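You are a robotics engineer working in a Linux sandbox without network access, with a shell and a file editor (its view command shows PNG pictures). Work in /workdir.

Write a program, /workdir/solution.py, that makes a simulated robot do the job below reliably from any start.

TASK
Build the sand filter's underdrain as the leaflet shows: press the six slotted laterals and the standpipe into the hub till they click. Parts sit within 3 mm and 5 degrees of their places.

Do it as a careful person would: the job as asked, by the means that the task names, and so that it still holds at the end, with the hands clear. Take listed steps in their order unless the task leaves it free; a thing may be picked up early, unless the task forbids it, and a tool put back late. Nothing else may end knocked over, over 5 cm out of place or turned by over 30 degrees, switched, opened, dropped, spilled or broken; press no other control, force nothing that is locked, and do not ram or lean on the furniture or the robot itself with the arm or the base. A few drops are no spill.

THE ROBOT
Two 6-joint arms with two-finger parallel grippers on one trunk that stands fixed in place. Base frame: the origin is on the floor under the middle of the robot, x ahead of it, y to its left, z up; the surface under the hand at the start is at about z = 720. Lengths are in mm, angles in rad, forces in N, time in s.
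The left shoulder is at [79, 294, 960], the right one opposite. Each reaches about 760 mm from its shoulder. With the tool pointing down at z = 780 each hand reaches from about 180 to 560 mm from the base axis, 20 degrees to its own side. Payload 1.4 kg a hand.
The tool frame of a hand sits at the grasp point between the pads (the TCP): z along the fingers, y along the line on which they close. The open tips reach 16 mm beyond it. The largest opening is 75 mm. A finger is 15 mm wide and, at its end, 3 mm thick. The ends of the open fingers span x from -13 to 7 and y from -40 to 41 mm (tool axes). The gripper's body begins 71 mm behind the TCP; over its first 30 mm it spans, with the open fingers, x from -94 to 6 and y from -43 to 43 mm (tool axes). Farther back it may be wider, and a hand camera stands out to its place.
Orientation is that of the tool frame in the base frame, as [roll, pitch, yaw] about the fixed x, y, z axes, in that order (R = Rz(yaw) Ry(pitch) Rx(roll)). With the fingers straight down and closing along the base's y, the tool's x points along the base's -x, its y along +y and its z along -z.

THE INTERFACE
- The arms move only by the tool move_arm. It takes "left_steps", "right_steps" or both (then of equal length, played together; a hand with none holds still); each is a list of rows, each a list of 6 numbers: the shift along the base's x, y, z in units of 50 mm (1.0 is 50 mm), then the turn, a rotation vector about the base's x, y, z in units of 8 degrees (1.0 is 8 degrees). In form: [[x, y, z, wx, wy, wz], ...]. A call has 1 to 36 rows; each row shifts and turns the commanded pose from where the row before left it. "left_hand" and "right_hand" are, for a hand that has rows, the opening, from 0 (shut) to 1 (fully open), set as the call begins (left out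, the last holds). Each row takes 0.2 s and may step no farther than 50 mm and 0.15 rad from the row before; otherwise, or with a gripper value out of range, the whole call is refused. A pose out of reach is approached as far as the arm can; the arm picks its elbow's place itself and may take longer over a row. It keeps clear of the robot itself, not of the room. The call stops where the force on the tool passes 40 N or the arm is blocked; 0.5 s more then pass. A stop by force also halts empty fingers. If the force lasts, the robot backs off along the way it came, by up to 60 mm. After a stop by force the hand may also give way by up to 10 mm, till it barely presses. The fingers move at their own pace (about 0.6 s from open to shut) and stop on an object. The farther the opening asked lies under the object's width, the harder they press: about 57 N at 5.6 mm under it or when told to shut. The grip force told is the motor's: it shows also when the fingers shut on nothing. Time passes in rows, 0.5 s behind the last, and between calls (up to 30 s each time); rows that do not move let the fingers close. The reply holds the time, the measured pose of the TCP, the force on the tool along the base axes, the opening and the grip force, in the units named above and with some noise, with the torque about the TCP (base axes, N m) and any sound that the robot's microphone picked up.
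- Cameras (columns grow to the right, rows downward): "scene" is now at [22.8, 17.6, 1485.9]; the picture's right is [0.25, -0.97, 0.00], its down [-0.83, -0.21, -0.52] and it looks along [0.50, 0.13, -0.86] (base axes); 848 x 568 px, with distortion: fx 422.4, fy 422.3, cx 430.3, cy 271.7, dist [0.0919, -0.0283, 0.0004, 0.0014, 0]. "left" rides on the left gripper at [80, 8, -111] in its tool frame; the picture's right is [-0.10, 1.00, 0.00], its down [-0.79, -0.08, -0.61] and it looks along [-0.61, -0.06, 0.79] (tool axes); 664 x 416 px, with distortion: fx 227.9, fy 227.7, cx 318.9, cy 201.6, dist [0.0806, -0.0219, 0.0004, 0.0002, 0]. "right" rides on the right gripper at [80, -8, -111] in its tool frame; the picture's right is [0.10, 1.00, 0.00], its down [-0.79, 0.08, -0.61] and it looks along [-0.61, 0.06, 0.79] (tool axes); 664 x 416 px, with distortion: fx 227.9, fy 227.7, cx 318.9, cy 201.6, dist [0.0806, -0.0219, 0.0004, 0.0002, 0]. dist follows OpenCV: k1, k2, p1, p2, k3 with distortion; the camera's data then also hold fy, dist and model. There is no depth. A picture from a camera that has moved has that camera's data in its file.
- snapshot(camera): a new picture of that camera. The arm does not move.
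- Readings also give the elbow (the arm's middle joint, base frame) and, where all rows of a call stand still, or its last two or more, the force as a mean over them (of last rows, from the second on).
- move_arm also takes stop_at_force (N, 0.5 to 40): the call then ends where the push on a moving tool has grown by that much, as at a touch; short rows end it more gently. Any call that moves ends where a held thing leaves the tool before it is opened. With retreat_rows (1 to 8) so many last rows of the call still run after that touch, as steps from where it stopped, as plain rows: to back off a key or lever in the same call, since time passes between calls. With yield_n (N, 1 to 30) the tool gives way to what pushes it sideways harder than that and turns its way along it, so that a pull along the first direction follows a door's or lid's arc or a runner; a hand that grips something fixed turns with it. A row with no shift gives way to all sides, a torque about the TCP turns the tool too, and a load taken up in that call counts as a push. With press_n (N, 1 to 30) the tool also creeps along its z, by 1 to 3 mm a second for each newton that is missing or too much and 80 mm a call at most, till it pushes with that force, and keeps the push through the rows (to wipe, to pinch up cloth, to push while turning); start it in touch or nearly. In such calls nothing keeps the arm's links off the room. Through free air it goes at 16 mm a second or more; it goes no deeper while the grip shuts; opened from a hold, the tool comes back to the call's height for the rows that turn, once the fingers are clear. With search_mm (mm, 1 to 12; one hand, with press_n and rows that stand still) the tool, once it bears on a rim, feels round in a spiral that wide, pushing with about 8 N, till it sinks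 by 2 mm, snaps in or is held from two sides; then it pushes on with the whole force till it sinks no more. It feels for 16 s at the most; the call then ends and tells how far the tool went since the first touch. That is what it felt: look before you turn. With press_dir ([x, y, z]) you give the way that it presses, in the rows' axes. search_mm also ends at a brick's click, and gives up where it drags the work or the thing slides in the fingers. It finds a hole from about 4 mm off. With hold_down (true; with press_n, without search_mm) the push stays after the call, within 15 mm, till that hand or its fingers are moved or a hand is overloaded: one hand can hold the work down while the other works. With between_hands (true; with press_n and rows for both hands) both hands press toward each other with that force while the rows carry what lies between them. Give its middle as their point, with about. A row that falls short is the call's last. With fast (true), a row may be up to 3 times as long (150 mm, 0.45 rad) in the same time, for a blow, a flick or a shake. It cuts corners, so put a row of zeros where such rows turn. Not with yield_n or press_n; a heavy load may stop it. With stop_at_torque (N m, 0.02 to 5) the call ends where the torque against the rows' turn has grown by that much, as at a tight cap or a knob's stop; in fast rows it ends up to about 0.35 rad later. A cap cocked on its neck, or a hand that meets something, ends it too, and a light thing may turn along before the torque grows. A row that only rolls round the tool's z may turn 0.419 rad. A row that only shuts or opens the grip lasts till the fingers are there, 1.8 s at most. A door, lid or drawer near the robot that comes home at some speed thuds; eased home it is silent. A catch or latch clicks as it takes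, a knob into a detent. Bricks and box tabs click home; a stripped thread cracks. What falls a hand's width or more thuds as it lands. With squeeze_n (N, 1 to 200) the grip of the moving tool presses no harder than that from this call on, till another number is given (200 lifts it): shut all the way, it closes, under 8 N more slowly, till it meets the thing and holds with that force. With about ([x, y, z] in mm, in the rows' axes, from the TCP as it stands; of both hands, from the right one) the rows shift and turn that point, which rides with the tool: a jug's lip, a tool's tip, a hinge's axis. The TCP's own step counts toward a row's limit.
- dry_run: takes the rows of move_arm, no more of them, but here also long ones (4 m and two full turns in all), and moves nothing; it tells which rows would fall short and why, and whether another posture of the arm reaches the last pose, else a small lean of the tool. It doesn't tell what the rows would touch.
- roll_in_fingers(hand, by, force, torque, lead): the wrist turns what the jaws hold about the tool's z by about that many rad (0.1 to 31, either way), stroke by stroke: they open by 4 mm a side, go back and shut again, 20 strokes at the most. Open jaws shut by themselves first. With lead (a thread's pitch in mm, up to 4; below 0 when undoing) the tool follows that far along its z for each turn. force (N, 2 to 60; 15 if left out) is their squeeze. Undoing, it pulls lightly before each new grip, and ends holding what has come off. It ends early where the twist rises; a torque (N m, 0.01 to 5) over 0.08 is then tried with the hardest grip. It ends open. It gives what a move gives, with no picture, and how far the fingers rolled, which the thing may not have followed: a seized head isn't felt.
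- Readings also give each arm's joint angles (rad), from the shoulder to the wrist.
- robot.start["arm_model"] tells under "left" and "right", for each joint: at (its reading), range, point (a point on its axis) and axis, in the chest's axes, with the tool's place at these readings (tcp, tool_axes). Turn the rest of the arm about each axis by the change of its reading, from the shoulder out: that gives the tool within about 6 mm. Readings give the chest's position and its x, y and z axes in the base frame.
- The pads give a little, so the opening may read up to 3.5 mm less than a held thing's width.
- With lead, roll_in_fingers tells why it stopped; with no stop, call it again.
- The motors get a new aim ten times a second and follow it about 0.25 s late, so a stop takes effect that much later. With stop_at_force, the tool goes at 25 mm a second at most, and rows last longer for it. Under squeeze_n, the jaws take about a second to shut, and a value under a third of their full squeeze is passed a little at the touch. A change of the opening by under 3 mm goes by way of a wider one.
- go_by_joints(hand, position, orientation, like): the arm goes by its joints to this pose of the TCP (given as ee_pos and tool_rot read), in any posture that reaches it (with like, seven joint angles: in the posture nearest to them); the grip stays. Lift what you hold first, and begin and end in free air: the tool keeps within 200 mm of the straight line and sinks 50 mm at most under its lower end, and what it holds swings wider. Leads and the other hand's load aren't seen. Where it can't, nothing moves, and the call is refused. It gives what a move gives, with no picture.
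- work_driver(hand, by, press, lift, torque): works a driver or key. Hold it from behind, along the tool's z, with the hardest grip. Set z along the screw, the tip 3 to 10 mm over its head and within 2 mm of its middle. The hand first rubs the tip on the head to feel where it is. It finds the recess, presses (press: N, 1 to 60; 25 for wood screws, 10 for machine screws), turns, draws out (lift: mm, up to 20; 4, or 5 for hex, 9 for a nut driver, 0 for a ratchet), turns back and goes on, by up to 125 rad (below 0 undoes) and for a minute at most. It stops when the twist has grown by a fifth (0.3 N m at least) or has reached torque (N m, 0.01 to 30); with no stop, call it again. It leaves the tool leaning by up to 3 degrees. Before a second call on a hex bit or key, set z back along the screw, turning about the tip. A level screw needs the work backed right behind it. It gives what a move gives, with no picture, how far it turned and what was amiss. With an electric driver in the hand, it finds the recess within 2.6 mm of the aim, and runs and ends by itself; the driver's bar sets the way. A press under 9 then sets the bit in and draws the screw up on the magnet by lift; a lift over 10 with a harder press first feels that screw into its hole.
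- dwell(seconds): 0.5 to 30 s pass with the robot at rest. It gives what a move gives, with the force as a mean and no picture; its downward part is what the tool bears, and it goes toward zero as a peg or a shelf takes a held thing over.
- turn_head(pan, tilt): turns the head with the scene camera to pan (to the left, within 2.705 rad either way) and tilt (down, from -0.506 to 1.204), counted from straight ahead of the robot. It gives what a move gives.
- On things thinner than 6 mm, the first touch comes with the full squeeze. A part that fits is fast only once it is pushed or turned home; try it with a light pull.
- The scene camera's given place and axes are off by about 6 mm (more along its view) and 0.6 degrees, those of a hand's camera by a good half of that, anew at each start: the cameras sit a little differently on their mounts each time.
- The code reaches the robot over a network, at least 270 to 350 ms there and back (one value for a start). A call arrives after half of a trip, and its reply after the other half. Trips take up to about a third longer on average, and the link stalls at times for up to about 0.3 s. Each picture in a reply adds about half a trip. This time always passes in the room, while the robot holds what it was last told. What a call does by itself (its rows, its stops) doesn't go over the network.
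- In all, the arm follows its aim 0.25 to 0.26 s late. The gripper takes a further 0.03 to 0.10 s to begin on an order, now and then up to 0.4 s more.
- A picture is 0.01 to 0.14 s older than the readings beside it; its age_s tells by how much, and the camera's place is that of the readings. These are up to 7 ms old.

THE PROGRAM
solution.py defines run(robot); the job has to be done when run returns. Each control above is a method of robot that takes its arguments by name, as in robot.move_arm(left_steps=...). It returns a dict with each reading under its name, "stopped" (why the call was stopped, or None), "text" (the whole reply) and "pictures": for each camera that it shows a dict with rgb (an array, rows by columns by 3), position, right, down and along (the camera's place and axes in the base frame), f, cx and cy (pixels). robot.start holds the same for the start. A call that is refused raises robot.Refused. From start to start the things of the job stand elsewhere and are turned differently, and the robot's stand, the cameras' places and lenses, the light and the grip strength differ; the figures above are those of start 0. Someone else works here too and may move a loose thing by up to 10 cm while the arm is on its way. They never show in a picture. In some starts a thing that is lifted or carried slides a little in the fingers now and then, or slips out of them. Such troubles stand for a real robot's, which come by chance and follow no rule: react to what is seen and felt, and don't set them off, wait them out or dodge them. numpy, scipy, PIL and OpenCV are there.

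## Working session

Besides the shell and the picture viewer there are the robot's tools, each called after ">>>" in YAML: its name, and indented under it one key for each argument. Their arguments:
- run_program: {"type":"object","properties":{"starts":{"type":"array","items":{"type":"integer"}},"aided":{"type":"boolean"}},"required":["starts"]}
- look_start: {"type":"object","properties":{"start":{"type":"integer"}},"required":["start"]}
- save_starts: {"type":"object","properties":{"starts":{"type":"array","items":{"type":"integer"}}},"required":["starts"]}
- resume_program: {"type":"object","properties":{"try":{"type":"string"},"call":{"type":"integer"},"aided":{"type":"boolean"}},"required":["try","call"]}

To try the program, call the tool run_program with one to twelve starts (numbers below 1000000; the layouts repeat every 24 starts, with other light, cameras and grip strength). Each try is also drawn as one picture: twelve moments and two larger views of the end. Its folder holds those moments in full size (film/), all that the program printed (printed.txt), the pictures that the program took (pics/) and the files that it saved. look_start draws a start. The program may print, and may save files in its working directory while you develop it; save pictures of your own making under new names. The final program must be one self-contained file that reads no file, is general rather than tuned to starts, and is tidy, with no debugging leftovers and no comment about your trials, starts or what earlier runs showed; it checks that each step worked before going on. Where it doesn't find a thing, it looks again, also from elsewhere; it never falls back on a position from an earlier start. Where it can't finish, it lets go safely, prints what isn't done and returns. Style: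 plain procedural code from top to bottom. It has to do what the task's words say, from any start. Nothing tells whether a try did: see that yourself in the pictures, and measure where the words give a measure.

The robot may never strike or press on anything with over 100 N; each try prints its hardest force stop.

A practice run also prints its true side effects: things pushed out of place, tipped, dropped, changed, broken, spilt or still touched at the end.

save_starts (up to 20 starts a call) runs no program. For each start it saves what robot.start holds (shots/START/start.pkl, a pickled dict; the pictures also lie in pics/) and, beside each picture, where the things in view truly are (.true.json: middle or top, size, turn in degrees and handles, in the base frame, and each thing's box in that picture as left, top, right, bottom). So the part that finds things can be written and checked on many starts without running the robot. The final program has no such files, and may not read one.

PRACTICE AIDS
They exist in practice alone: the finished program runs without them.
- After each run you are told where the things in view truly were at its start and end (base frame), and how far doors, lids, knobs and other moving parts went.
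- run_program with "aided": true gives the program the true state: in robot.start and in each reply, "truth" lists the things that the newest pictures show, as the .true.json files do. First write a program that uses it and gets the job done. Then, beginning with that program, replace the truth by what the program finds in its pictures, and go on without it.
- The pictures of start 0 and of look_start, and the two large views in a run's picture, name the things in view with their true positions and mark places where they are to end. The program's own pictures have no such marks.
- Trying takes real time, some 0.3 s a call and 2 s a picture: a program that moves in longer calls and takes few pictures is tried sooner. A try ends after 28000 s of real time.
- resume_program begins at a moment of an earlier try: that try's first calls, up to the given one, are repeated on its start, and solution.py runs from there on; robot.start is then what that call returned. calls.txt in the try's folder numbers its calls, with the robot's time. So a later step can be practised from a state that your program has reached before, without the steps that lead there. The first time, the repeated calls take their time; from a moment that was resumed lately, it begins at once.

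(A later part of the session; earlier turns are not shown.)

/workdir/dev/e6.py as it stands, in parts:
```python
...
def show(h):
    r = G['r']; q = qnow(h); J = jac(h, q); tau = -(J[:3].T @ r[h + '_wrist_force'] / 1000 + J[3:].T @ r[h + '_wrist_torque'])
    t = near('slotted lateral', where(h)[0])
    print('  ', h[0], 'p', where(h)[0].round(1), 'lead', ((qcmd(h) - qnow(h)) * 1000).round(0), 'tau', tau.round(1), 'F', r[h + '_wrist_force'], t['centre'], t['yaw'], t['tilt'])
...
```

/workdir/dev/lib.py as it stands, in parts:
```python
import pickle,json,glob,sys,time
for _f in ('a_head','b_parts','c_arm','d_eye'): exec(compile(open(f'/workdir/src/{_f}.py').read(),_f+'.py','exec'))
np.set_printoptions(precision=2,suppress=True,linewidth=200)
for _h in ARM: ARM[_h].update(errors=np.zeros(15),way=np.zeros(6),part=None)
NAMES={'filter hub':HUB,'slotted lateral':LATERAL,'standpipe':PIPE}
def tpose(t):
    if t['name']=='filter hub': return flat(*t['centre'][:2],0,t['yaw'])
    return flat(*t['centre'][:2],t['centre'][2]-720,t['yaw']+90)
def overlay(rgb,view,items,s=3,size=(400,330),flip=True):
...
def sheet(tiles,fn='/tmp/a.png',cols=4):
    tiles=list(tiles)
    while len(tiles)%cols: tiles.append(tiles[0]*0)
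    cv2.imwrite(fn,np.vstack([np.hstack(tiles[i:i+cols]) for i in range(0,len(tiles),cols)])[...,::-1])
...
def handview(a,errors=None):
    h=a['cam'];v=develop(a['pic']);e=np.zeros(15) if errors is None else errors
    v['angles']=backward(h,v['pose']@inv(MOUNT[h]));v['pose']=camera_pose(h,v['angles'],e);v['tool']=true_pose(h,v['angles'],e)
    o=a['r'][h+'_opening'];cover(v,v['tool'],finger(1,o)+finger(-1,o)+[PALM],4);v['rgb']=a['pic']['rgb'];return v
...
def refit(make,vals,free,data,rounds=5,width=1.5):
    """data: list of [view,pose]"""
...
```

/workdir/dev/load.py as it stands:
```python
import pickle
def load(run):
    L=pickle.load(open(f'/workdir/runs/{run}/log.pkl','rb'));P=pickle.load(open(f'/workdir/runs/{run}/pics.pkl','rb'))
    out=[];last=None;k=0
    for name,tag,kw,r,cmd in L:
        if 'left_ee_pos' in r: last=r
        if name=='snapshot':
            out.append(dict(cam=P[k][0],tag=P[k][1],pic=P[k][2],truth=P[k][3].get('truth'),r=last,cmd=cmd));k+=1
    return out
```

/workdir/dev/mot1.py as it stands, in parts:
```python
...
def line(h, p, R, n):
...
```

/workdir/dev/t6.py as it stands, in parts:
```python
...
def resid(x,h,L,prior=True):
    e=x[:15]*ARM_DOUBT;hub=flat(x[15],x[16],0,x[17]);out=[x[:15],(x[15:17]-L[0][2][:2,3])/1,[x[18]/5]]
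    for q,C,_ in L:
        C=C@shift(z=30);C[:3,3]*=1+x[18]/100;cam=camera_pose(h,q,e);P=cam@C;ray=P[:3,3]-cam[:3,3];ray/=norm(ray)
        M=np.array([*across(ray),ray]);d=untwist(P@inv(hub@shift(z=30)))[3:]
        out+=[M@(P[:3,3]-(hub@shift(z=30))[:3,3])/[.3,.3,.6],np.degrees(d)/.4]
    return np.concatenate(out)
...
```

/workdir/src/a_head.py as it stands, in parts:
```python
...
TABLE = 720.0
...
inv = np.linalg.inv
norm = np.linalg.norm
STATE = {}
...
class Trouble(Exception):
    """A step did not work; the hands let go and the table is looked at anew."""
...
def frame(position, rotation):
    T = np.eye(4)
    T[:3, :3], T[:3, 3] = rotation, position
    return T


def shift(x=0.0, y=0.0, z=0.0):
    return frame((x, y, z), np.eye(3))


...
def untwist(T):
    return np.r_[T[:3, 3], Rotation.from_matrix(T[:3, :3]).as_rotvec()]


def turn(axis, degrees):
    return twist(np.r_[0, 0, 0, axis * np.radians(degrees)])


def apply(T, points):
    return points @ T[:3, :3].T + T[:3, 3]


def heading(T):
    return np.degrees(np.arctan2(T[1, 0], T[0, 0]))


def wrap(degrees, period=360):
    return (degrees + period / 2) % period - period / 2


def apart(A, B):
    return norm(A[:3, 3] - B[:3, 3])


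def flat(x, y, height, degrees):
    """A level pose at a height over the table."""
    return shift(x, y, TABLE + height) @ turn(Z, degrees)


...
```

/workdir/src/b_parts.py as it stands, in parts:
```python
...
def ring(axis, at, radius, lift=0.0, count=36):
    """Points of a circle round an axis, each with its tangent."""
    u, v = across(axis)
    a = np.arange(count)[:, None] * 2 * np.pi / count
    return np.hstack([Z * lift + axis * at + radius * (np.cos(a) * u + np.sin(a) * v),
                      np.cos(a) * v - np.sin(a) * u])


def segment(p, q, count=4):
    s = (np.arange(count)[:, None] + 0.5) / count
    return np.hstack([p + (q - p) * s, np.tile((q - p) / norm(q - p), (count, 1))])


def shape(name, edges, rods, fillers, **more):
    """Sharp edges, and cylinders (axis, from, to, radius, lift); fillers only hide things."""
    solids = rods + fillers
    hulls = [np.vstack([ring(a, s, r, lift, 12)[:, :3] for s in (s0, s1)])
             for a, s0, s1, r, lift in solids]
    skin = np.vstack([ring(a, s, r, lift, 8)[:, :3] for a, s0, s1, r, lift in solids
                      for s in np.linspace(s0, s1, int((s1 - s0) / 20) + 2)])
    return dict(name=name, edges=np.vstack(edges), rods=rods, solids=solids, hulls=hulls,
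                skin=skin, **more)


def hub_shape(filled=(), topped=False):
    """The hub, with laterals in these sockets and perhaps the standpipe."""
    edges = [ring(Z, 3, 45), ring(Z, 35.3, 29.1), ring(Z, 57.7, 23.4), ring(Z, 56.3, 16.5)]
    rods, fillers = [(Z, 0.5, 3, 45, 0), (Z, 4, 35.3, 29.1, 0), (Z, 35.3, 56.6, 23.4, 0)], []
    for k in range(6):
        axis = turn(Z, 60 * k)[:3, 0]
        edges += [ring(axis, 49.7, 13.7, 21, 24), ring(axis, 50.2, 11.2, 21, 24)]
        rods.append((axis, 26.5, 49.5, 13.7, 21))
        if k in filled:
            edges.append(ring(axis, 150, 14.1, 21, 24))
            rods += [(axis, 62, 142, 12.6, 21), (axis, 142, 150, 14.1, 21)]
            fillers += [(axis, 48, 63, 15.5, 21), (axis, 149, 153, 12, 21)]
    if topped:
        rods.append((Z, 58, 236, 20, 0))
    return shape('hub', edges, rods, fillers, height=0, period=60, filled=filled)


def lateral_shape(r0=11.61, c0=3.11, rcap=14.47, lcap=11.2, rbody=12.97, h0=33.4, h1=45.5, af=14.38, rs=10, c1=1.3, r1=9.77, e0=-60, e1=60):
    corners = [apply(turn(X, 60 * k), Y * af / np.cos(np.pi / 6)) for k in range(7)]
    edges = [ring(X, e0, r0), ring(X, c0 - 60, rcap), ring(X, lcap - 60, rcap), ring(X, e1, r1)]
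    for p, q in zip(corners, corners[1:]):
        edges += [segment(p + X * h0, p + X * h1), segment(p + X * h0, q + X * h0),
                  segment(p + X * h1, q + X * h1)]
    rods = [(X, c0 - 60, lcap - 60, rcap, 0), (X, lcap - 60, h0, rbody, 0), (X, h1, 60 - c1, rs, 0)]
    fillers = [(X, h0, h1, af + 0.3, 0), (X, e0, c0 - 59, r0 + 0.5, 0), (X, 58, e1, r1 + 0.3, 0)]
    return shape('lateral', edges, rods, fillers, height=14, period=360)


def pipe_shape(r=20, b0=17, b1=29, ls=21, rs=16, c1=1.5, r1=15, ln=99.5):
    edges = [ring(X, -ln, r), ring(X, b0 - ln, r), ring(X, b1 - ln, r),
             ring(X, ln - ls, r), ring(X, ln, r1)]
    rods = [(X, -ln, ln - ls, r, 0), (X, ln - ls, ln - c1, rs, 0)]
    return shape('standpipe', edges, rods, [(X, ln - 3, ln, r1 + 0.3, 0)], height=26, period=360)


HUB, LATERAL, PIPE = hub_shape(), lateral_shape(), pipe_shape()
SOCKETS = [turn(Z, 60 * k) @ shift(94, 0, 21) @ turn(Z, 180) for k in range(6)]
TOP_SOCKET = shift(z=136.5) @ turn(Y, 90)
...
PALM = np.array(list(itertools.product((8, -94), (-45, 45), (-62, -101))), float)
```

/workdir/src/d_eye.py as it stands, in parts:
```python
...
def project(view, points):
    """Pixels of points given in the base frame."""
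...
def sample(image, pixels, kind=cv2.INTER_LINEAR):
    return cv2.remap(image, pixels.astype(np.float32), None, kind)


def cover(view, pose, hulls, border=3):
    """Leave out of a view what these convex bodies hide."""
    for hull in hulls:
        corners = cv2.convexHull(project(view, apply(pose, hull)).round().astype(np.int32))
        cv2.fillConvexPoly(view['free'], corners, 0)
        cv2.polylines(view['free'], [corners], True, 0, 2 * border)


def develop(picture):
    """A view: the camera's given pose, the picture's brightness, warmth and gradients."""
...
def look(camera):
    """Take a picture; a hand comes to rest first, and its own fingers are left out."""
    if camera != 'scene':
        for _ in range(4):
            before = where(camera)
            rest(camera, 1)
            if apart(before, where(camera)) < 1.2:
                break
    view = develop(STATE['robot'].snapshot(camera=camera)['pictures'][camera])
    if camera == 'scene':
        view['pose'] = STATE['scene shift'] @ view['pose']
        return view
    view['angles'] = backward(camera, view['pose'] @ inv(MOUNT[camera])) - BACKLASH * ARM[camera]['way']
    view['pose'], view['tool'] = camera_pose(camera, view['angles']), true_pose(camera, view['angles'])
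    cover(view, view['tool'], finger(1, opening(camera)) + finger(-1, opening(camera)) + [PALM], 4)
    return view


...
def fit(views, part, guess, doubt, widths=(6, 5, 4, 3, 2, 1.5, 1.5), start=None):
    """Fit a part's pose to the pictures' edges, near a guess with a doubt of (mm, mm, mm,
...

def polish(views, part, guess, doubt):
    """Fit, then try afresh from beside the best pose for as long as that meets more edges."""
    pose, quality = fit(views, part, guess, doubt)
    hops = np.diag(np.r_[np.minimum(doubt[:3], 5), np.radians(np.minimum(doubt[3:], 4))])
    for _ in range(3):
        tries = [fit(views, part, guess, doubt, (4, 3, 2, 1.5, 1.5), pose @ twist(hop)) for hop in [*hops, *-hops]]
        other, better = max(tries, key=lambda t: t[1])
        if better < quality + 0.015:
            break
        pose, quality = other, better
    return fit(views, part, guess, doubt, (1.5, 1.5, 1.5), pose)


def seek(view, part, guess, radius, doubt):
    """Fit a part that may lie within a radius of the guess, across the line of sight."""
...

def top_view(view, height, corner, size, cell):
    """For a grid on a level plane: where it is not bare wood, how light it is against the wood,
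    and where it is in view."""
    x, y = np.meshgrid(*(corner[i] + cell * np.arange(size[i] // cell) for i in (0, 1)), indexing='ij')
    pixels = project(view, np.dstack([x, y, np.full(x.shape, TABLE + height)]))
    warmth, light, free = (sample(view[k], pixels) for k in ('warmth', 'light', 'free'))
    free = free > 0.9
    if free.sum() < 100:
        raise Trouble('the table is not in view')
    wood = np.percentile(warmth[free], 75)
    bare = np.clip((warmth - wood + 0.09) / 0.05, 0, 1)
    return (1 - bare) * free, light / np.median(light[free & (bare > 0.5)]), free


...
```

```bash
cd /workdir/dev; sed -i "s/\[x\[18\]\/5\]/[x[18]\/.01]/; /if (s,h) in((8/d" t6.py; python t6.py; cat > t7.py <<'E'
from lib import *
from load import load
E=pickle.load(open('/tmp/err.pkl','rb'))
data=[]
for run,s in (('006_start22',22),('006_start7',7),('006_start8',8),('004_start22',22)):
    A=load(run);TT=load(f'006_start{s}')[0]['truth']
    for name,part in (('slotted lateral',LATERAL),('standpipe',PIPE)):
      for i,a in enumerate(A):
        if a['cam']=='scene' or a['tag']=='fingers':continue
        v=handview(a,E[s,a['cam']])
        for t in [tpose(t) for t in TT if t['name']==name]:
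            L=65 if part is LATERAL else 90
            u=project(v,apply(t,np.array([[-L*1.,0,0],[L,0,0],[0,0,0]])))
            if apart(t,v['pose'])>(260 if part is LATERAL else 330) or (sample(v['free'],u[None])<.9).any():continue
            D=(10,10,10,1,3,5)
            p,q=polish([v],part,seek(v,part,t,20,D)[0],D)
            ray=p[:3,3]-v['pose'][:3,3]
            print(run,name[:4],i,round(norm(ray)),untwist(inv(t)@p)*[1,1,1,57,57,57],round(q,2),'scale%',round(100*(t[2,3]-p[2,3])/ray[2],2))
            if part is PIPE and q>.4:data.append([v,p])
import inspect
vals={k:p.default+.3 for k,p in inspect.signature(pipe_shape).parameters.items()};vals['r']=20
vals=refit(pipe_shape,vals,[k for k in vals if k!='r'],data,3,2.5)
vals=refit(pipe_shape,vals,[k for k in vals if k!='r'],data,3,1.5)
P=pipe_shape(**vals)
sheet([overlay(v['rgb'],v,[(P,p)],s=2.5,size=(750,400)) for v,p in data[:6]],cols=2)
E
python t7.py
```

```text
22 left [  2.4   2.6   9.  -16.8   1.9 -69.   -1.9   5.    2.3  -2.1   1.8   2.6   0.    7.8   6. ] scale% -0.0 rms [0.32 0.23 0.48 0.27 0.24 0.24] yaw 0.03 0.6
22 right [  1.3   3.    5.8  43.5  71.2 -16.9   6.1   9.5  -1.1  -1.5   0.9   3.2  -0.6  -1.5  -0.6] scale% -0.0 rms [0.35 0.16 0.32 0.13 0.2  0.1 ] yaw -0.72 0.7
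7 left [ 1.7  1.9 12.7 20.8  5.9 88.5  8.5 -1.6  1.7 -1.8  4.6 -1.9 -4.4  3.5  5.2] scale% -0.0 rms [0.44 0.27 0.59 0.09 0.19 0.21] yaw 0.34 0.6
7 right [-2.8  5.6  7.7  2.2 19.  43.9  1.8 -0.7  1.   0.5 -5.   0.5  3.9 -3.3 -2.2] scale% -0.0 rms [0.65 0.25 0.27 0.26 0.34 0.22] yaw 0.32 0.5
8 left [  2.6  -1.3   5.2 -34.6  23.2  24.   -6.5   3.1   2.1  -5.   -3.3  -5.5   2.8   0.3   2.2] scale% -0.0 rms [0.26 0.21 0.36 0.19 0.27 0.2 ] yaw -0.51 0.5
8 right [ -1.7   8.4  -3.  -11.6  -0.7  15.7  -2.7  -4.4  -1.6   1.8   1.3   3.  -11.6   3.8   1.8] scale% -0.0 rms [1.04 0.45 0.56 0.24 0.34 0.25] yaw 0.19 0.5
006_start22 slot 15 195 [-2.63  2.12 -5.08  0.14  0.41  0.02] 0.77 scale% -3.21
006_start22 slot 37 191 [-7.14 -4.34 -4.78 -0.19  0.26 -1.33] 0.79 scale% -2.99
006_start22 slot 38 192 [-10.24  -3.55  -5.    -0.14   0.25  -0.63] 0.79 scale% -3.09
006_start22 stan 37 288 [-2.16  8.07 -4.    0.    0.38 -0.69] 0.67 scale% -2.75
006_start7 slot 13 244 [ 0.35  2.08 -2.01  0.64 -0.14  0.15] 0.74 scale% -1.03
006_start7 slot 14 245 [-0.36  1.18 -0.01  0.36 -0.2   0.3 ] 0.72 scale% -0.01
006_start7 slot 15 197 [ 0.65  3.52 -1.79  0.76 -0.09 -0.2 ] 0.73 scale% -1.1
006_start7 slot 17 198 [-0.09  0.22 -2.95  0.24  0.09 -0.13] 0.75 scale% -1.8
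006_start7 slot 36 188 [ 0.08 -2.35 -3.48 -0.16  0.29  0.4 ] 0.75 scale% -2.35
006_start7 slot 37 189 [-0.43 -2.34 -4.11  0.05  0.37 -0.22] 0.77 scale% -2.75
006_start7 slot 38 193 [-0.7  -4.18 -6.34 -0.28  0.33  0.8 ] 0.78 scale% -4.04
006_start8 slot 15 197 [ 0.6   4.09 -1.59  0.56  0.14  0.58] 0.79 scale% -1.04
006_start8 slot 15 256 [ 0.72  1.5  -3.36 -0.68  0.05 -0.34] 0.76 scale% -2.17
004_start22 slot 12 258 [-7.24 -4.08 -5.31  0.03  0.38 -1.43] 0.8 scale% -2.66
004_start22 slot 14 221 [-7.48 -3.06 -4.65 -0.14 -0.08 -0.15] 0.78 scale% -2.3
004_start22 slot 14 240 [-7.18 -3.   -5.6  -0.23  0.45 -0.86] 0.77 scale% -2.75
004_start22 slot 15 198 [-5.42 -1.85 -3.85  0.69  0.01 -0.49] 0.78 scale% -2.57
004_start22 slot 16 196 [-5.24 -1.37 -4.06  0.69 -0.09 -0.29] 0.8 scale% -2.77
004_start22 slot 16 237 [-5.28 -2.66 -3.75 -0.03  0.06 -1.27] 0.78 scale% -2.57
004_start22 stan 17 241 [-4.29  6.41 -3.63 -0.01  0.32 -0.49] 0.82 scale% -2.24
004_start22 stan 18 195 [-4.01  6.52 -2.87  0.    0.73 -1.31] 0.82 scale% -2.49
004_start22 stan 19 235 [-3.3   6.74 -2.02  0.    0.73 -2.04] 0.62 scale% -2.36
0.75 {'b0': 17.72, 'b1': 29.57, 'ls': 20.38, 'rs': 16.49, 'c1': 1.8, 'r1': 15.29, 'ln': 99.78}
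0.765 {'b0': 17.78, 'b1': 29.62, 'ls': 19.27, 'rs': 16.54, 'c1': 1.8, 'r1': 15.17, 'ln': 99.78}
0.812 {'b0': 17.82, 'b1': 29.68, 'ls': 18.95, 'rs': 16.53, 'c1': 1.8, 'r1': 15.12, 'ln': 99.79}
0.822 {'b0': 17.83, 'b1': 29.69, 'ls': 18.93, 'rs': 16.52, 'c1': 1.8, 'r1': 15.12, 'ln': 99.78}
0.822 {'b0': 17.83, 'b1': 29.7, 'ls': 18.92, 'rs': 16.52, 'c1': 1.8, 'r1': 15.12, 'ln': 99.78}
0.821 {'b0': 17.83, 'b1': 29.7, 'ls': 18.93, 'rs': 16.52, 'c1': 1.8, 'r1': 15.11, 'ln': 99.78}
```

View /tmp/a.png

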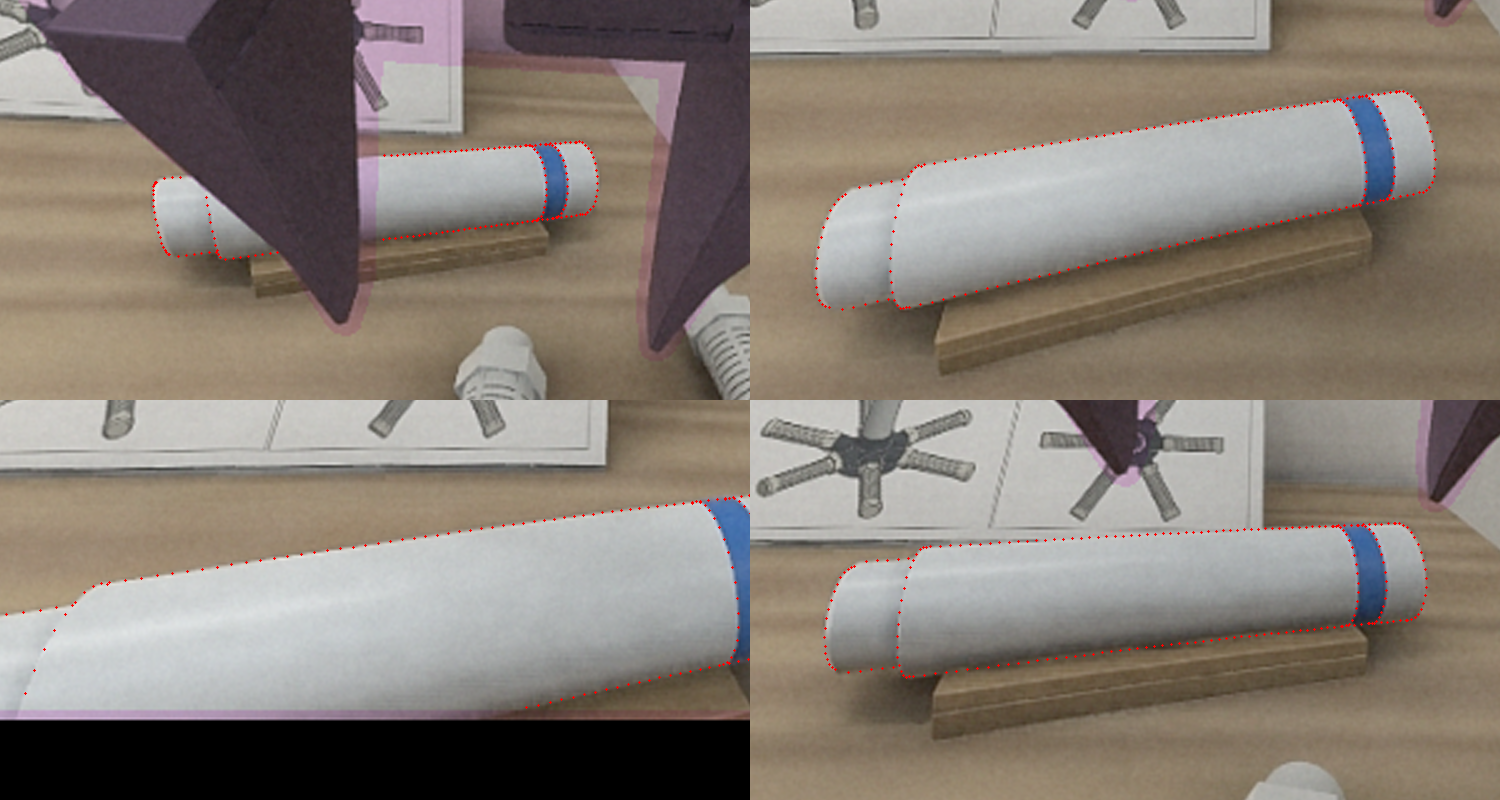

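```bash
cd /workdir; python - <<'E'
s=open('/workdir/src/b_parts.py').read()
i=s.index('def lateral_shape');j=s.index('HUB, LATERAL')
s=s[:i]+'''def lateral_shape():
    corners = [apply(turn(X, 60 * k), Y * 16.2) for k in range(7)]
    edges = [ring(X, -60, 11.3), ring(X, -57, 14.1), ring(X, -49.1, 14.1), ring(X, 57, 9.5)]
    for p, q in zip(corners, corners[1:]):
        edges += [segment(p + X * 31.1, p + X * 42.9), segment(p + X * 31.1, q + X * 31.1),
                  segment(p + X * 42.9, q + X * 42.9)]
    rods = [(X, -57, -49.1, 14.1, 0), (X, -49.1, 31.1, 12.65, 0), (X, 42.9, 56, 9.75, 0)]
    fillers = [(X, 31.1, 42.9, 14.3, 0), (X, -60, -56, 11.8, 0), (X, 55, 57.3, 9.8, 0)]
    return shape('lateral', edges, rods, fillers, height=14, width=24)


def pipe_shape():
    edges = [ring(X, at, 19.8) for at in (-98.8, -81.1, -69.4, 80)] + [ring(X, 98.8, 15)]
    rods = [(X, -98.8, 80, 19.8, 0), (X, 80, 97, 16.35, 0)]
    return shape('standpipe', edges, rods, [(X, 96, 98.8, 15.3, 0)], height=25, width=39)


'''+s[j:]
s=s.replace("height=0, period=60, filled=filled","height=0, width=45, filled=filled, topped=topped")
s=s.replace("SOCKETS =","PIPE_REST = dict(hulls=[box((-62, 62), (-30, 30), (0, 14))])\nSOCKETS =")
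s=s.replace("def shape(","def box(*spans):\n    return np.array(list(itertools.product(*spans)), float)\n\n\ndef shape(")
s=s[:s.index('PALM =')]+'''PALM = box((8, -94), (-45, 45), (-62, -101))


def hand_points(width):
    """Points on the fingers, the palm, the camera and the wrist, in the tool frame."""
    lines = [(7, 3, 16), (7, 6, -16), (7, 25, -55)], [(-8, 3, 16), (-38, 6, -16), (-92, 25, -45)]
    side = np.vstack([np.linspace(p, q, 5) for line in lines for p, q in zip(line, line[1:])]) + Y * width / 2
    return np.vstack([side, side * (1, -1, 1), PALM, box((66, 94), (-22, 0, 22), (-97, -125)),
                      box((10, -90), (-45, 45), (-150, -210))])


'''
open('/workdir/src/b_parts.py','w').write(s)

s=open('/workdir/src/d_eye.py').read()
s=s.replace("""    if camera == 'scene':
        view['pose'] = STATE['scene shift'] @ view['pose']
        return view
""","""    if camera == 'scene':
        return view
""")
s=s.replace('''def polish(views, part, guess, doubt):''','''def polish(views, part, guess, doubt, start=None):''').replace("pose, quality = fit(views, part, guess, doubt)\n    hops","pose, quality = fit(views, part, guess, doubt, start=start)\n    hops")
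s=s[:s.index('def top_view')]+'''def sight(view, thing, radius, doubt=(15, 15, 2.5, 0.5, 0.7, 8)):
    """The pose of a level thing that should lie within a radius of where it was seen last."""
    part, old = thing['part'], thing['pose']
    rough = seek(view, part, old, radius, np.add(doubt, (0, 0, 8, 0, 1, 0)))[0]
    level = flat(*rough[:2, 3], old[2, 3] - TABLE, heading(rough))
    pose, quality = polish([view], part, level, doubt, rough)
    if quality < 0.38 or apart(pose, old) > radius + 8:
        raise Trouble(f"the {part['name']} is not where it was")
    return pose


'''
open('/workdir/src/d_eye.py','w').write(s)
E
cat > src/e_table.py <<'E'
# ---------------------------------------------------------------- the table, seen from the head

CELL, CORNER, SIZE = 4, np.array([0, -800]), np.array([250, 400])
HEAD_POSES = [(0.05, 1.0), (0.35, 0.9), (-0.3, 0.9), (0.05, 1.15)]
SCENE_DOUBT = (8, 8, 4, 1, 2, 10)


def cells(points):
    return np.clip((points[..., :2] - CORNER) / CELL, 0, SIZE - 1).round().astype(np.int32)


def paint(grid, points, value):
    cv2.fillConvexPoly(grid, cv2.convexHull(cells(points)[:, ::-1].copy()), float(value))


def disc(radius):
    return cv2.getStructuringElement(cv2.MORPH_ELLIPSE, (2 * round(radius / CELL) + 1,) * 2)


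def top_view(view, height):
    """For the cells of a level plane: how far each is not bare wood, and how light against the wood."""
    x, y = np.indices(SIZE) * CELL + CORNER[:, None, None]
    pixels = project(view, np.dstack([x, y, np.full(x.shape, TABLE + height)]))
    warmth, light, free = (sample(view[k], pixels) for k in ('warmth', 'light', 'free'))
    middle = (free > 0.9) & (abs(x - 450) < 150) & (abs(y - 50) < 350)
    bare = np.clip((warmth - np.percentile(warmth[middle], 60) + 0.09) / 0.05, 0, 1)
    return (1 - bare) * (free > 0.9), light / np.median(light[middle & (bare > 0.5)])


def spot(view, part, count):
    """Level poses where a blotch of the part's size and shade lies on the wood."""
    dark = part is HUB
    other, light = top_view(view, 24 if dark else part['height'])
    image = (other * np.clip((1.25 - light if dark else light - 0.5) / 0.3, 0, 1)).astype(np.float32)
    length, width = (0, 42) if dark else (part['skin'][:, 0].max() - 14, part['width'] / 2 + 1)
    x, y = np.mgrid[-30:31, -30:31] * CELL
    turns = np.arange(0, 1 if dark else 180, 6)
    scores = []
    for a in np.radians(turns):
        out = np.hypot((abs(x * np.cos(a) + y * np.sin(a)) - length).clip(0), y * np.cos(a) - x * np.sin(a)) - width
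        inner, outer = out < -2, (out > 5) & (out < 18)
        scores.append(cv2.filter2D(image, -1, inner / inner.sum() - outer / outer.sum()))
    score, which = np.max(scores, 0), np.argmax(scores, 0)
    peaks = np.argwhere((score == cv2.dilate(score, disc(16))) & (score > 0.25))
    peaks = sorted(peaks, key=lambda p: -score[tuple(p)])[:count]
    return [flat(*(CORNER + CELL * p), part['height'], turns[which[tuple(p)]]) for p in peaks]


def find(view, part, count, least):
    """Up to count such parts on the table, the best fit first."""
    turns = range(0, 60, 12) if part is HUB else (0, 180)
    found = [max((seek(view, part, guess @ turn(Z, a), 10, SCENE_DOUBT) for a in turns), key=lambda t: t[1])
             for guess in spot(view, part, count + 5)]
    poses = []
    for pose, quality in sorted(found, key=lambda t: -t[1]):
        if quality > least and all(apart(pose, p) > 22 for p in poses):
            poses.append(pose)
    return [dict(part=part, pose=flat(*p[:2, 3], part['height'], heading(p))) for p in poses[:count]]


def sits_at(view, part, seat):
    pose, quality = fit([view], part, seat, (8, 4, 3, 1, 3, 5))
    return quality > 0.4 and apart(pose, seat) < 9


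def read_table(view):
    """The hub with what is in it, and the loose parts; nothing if the hub does not show."""
    hubs = find(view, HUB, 1, 0.33)
    if not hubs:
        return []
    pose = hubs[0]['pose']
    filled = tuple(k for k in range(6) if sits_at(view, LATERAL, pose @ SOCKETS[k]))
    hub = dict(part=hub_shape(filled, sits_at(view, PIPE, pose @ TOP_SOCKET)), pose=pose)
    hub['pose'] = sight(view, hub, 5, SCENE_DOUBT)
    hub['pose'] = flat(*hub['pose'][:2, 3], 0, heading(hub['pose']))
    cover(view, hub['pose'], hub['part']['hulls'], 2)
    things = [hub] + find(view, PIPE, 1 - hub['part']['topped'], 0.55) + find(view, LATERAL, 6 - len(filled), 0.48)
    for thing in things[1:]:
        cover(view, thing['pose'], thing['part']['hulls'], 3)
    return things


def map_table(view, things):
    """Map how high the other things stand, such as the leaflet, and where the table is."""
    standing, heights = True, np.zeros(SIZE, np.float32)
    for height in range(0, 300, 20):
        other = cv2.morphologyEx(np.uint8(top_view(view, height)[0] > 0.5), cv2.MORPH_OPEN, disc(8))
        standing = standing & cv2.morphologyEx(other, cv2.MORPH_CLOSE, disc(12))
        heights += 20 * standing
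    if 'table' not in STATE:
        STATE['table'] = np.zeros(SIZE, np.uint8)
        paint(STATE['table'], np.vstack([apply(t['pose'], t['part']['skin']) for t in things]), 1)
        STATE['table'] = cv2.dilate(STATE['table'], disc(50)) & cv2.erode(np.uint8(heights == 0), disc(20))
        STATE['rests'] = [dict(part=PIPE_REST, pose=shift(z=-PIPE['height']) @ t['pose'])
                          for t in things if t['part'] is PIPE]
    # Near the robot, what is not wood is the floor beyond the table's edge or something low.
    near = cells(np.array([500, 430]))
    heights[:near[0]] = np.minimum(heights[:near[0]], 50)
    heights[:near[0], :near[1]] = 0
    STATE['clutter'] = heights


def survey():
    """Look over the table with the hands parked, from more than one side if a part is missing."""
    best = 0, None, None
    for pan, tilt in HEAD_POSES:
        if STATE.get('head') != (pan, tilt):
            STATE['head'], STATE['reply'] = (pan, tilt), STATE['robot'].turn_head(pan=pan, tilt=tilt)
        view = look('scene')
        things = read_table(view)
        count = len(things) + sum(len(t['part']['filled']) + t['part']['topped'] for t in things[:1])
        if count > best[0]:
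            best = count, view, things
        if count == 8:
            break
    if not best[0]:
        raise Trouble('the hub is not to be seen')
    STATE['things'], STATE['hub'] = best[2], best[2][0]
    map_table(*best[1:])


E
sed -i "s/('a_head','b_parts','c_arm','d_eye')/[f[:-3] for f in sorted(__import__('os').listdir('\/workdir\/src'))]/; s/update(errors=np.zeros(15),way=np.zeros(6),part=None)/update(errors=np.zeros(15),way=np.zeros(6),held=None)/" dev/lib.py
cd dev; cat > t8.py <<'E'
from lib import *
from load import load
tiles=[]
for run in ('006_start22','006_start7','006_start8','010_start3'):
    a=load(run)[0];v=develop(a['pic']);t0=time.time();things=read_table(v);STATE.pop('table',None);t1=time.time();map_table(v,things);print(run,round(t1-t0,1),round(time.time()-t1,1))
    for t in things:
        T=[tpose(x) for x in a['truth'] if x['name'] in NAMES and NAMES[x['name']]['name']==t['part']['name']];p=t['pose'];x=min(T,key=lambda x:apart(x,p))
        print('  ',t['part']['name'],(p-x)[:3,3].round(1),round(wrap(heading(p)-heading(x),60 if t is things[0] else 360),1),end=';')
    print()
    im=np.dstack([np.clip(STATE['clutter'],0,255),STATE['table']*80,top_view(develop(a['pic']),0)[0]*255]).astype('uint8')[::-1,::-1]
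    tiles+=[cv2.resize(im,(800,500),interpolation=0),cv2.resize(a['pic']['rgb'],(746,500))[:,:800]];tiles[-1]=np.pad(tiles[-1],((0,0),(0,54),(0,0)))
sheet(tiles,cols=2)
E
python t8.py
```

```text
006_start22 6.3 0.2
   hub [1.1 5.1 0. ] 0.2;   standpipe [ 2.2  5.4 -3. ] -0.2;   lateral [-0.1  4.1  0. ] 0.6;   lateral [0.2 7.4 0. ] -0.2;   lateral [0.4 6.3 0. ] 0.5;   lateral [-0.1  7.3  0. ] 0.5;   lateral [3.3 6.5 0. ] -0.9;   lateral [0.7 5.  0. ] -0.1;
006_start7 6.2 0.1
   hub [-1.6  4.3  0. ] 0.4;   standpipe [-1.5  5.1 -3. ] 0.0;   lateral [2. 4. 0.] 1.4;   lateral [-1.2  6.   0. ] -0.5;   lateral [-1.1  5.2  0. ] -0.3;   lateral [-0.5  4.8  0. ] -0.4;   lateral [0.6 4.3 0. ] 0.1;   lateral [2.3 3.7 0. ] 0.6;
006_start8 5.9 0.1
   hub [ 5.4 -2.6  0. ] -0.3;   standpipe [ 4.6 -3.5 -3. ] 1.4;   lateral [ 3.7 -4.   0. ] 0.3;   lateral [ 4.4 -2.4  0. ] -0.2;   lateral [ 6.4 -1.7  0. ] 0.0;   lateral [ 5.5 -2.8  0. ] -0.2;   lateral [ 5.1 -2.9  0. ] -0.4;   lateral [ 6.8 -2.3  0. ] 0.4;
010_start3 6.1 0.1
   hub [-4.4  8.8  0. ] -0.0;   standpipe [-3.6  6.  -3. ] -1.4;   lateral [-5.7  7.8  0. ] -0.3;   lateral [-6.2  9.2  0. ] 1.3;   lateral [-3.7  6.2  0. ] 1.0;   lateral [-2.5 11.7  0. ] -1.4;   lateral [-3.3 10.2  0. ] -0.8;   lateral [ 2.3 10.4  0. ] 0.7;
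```

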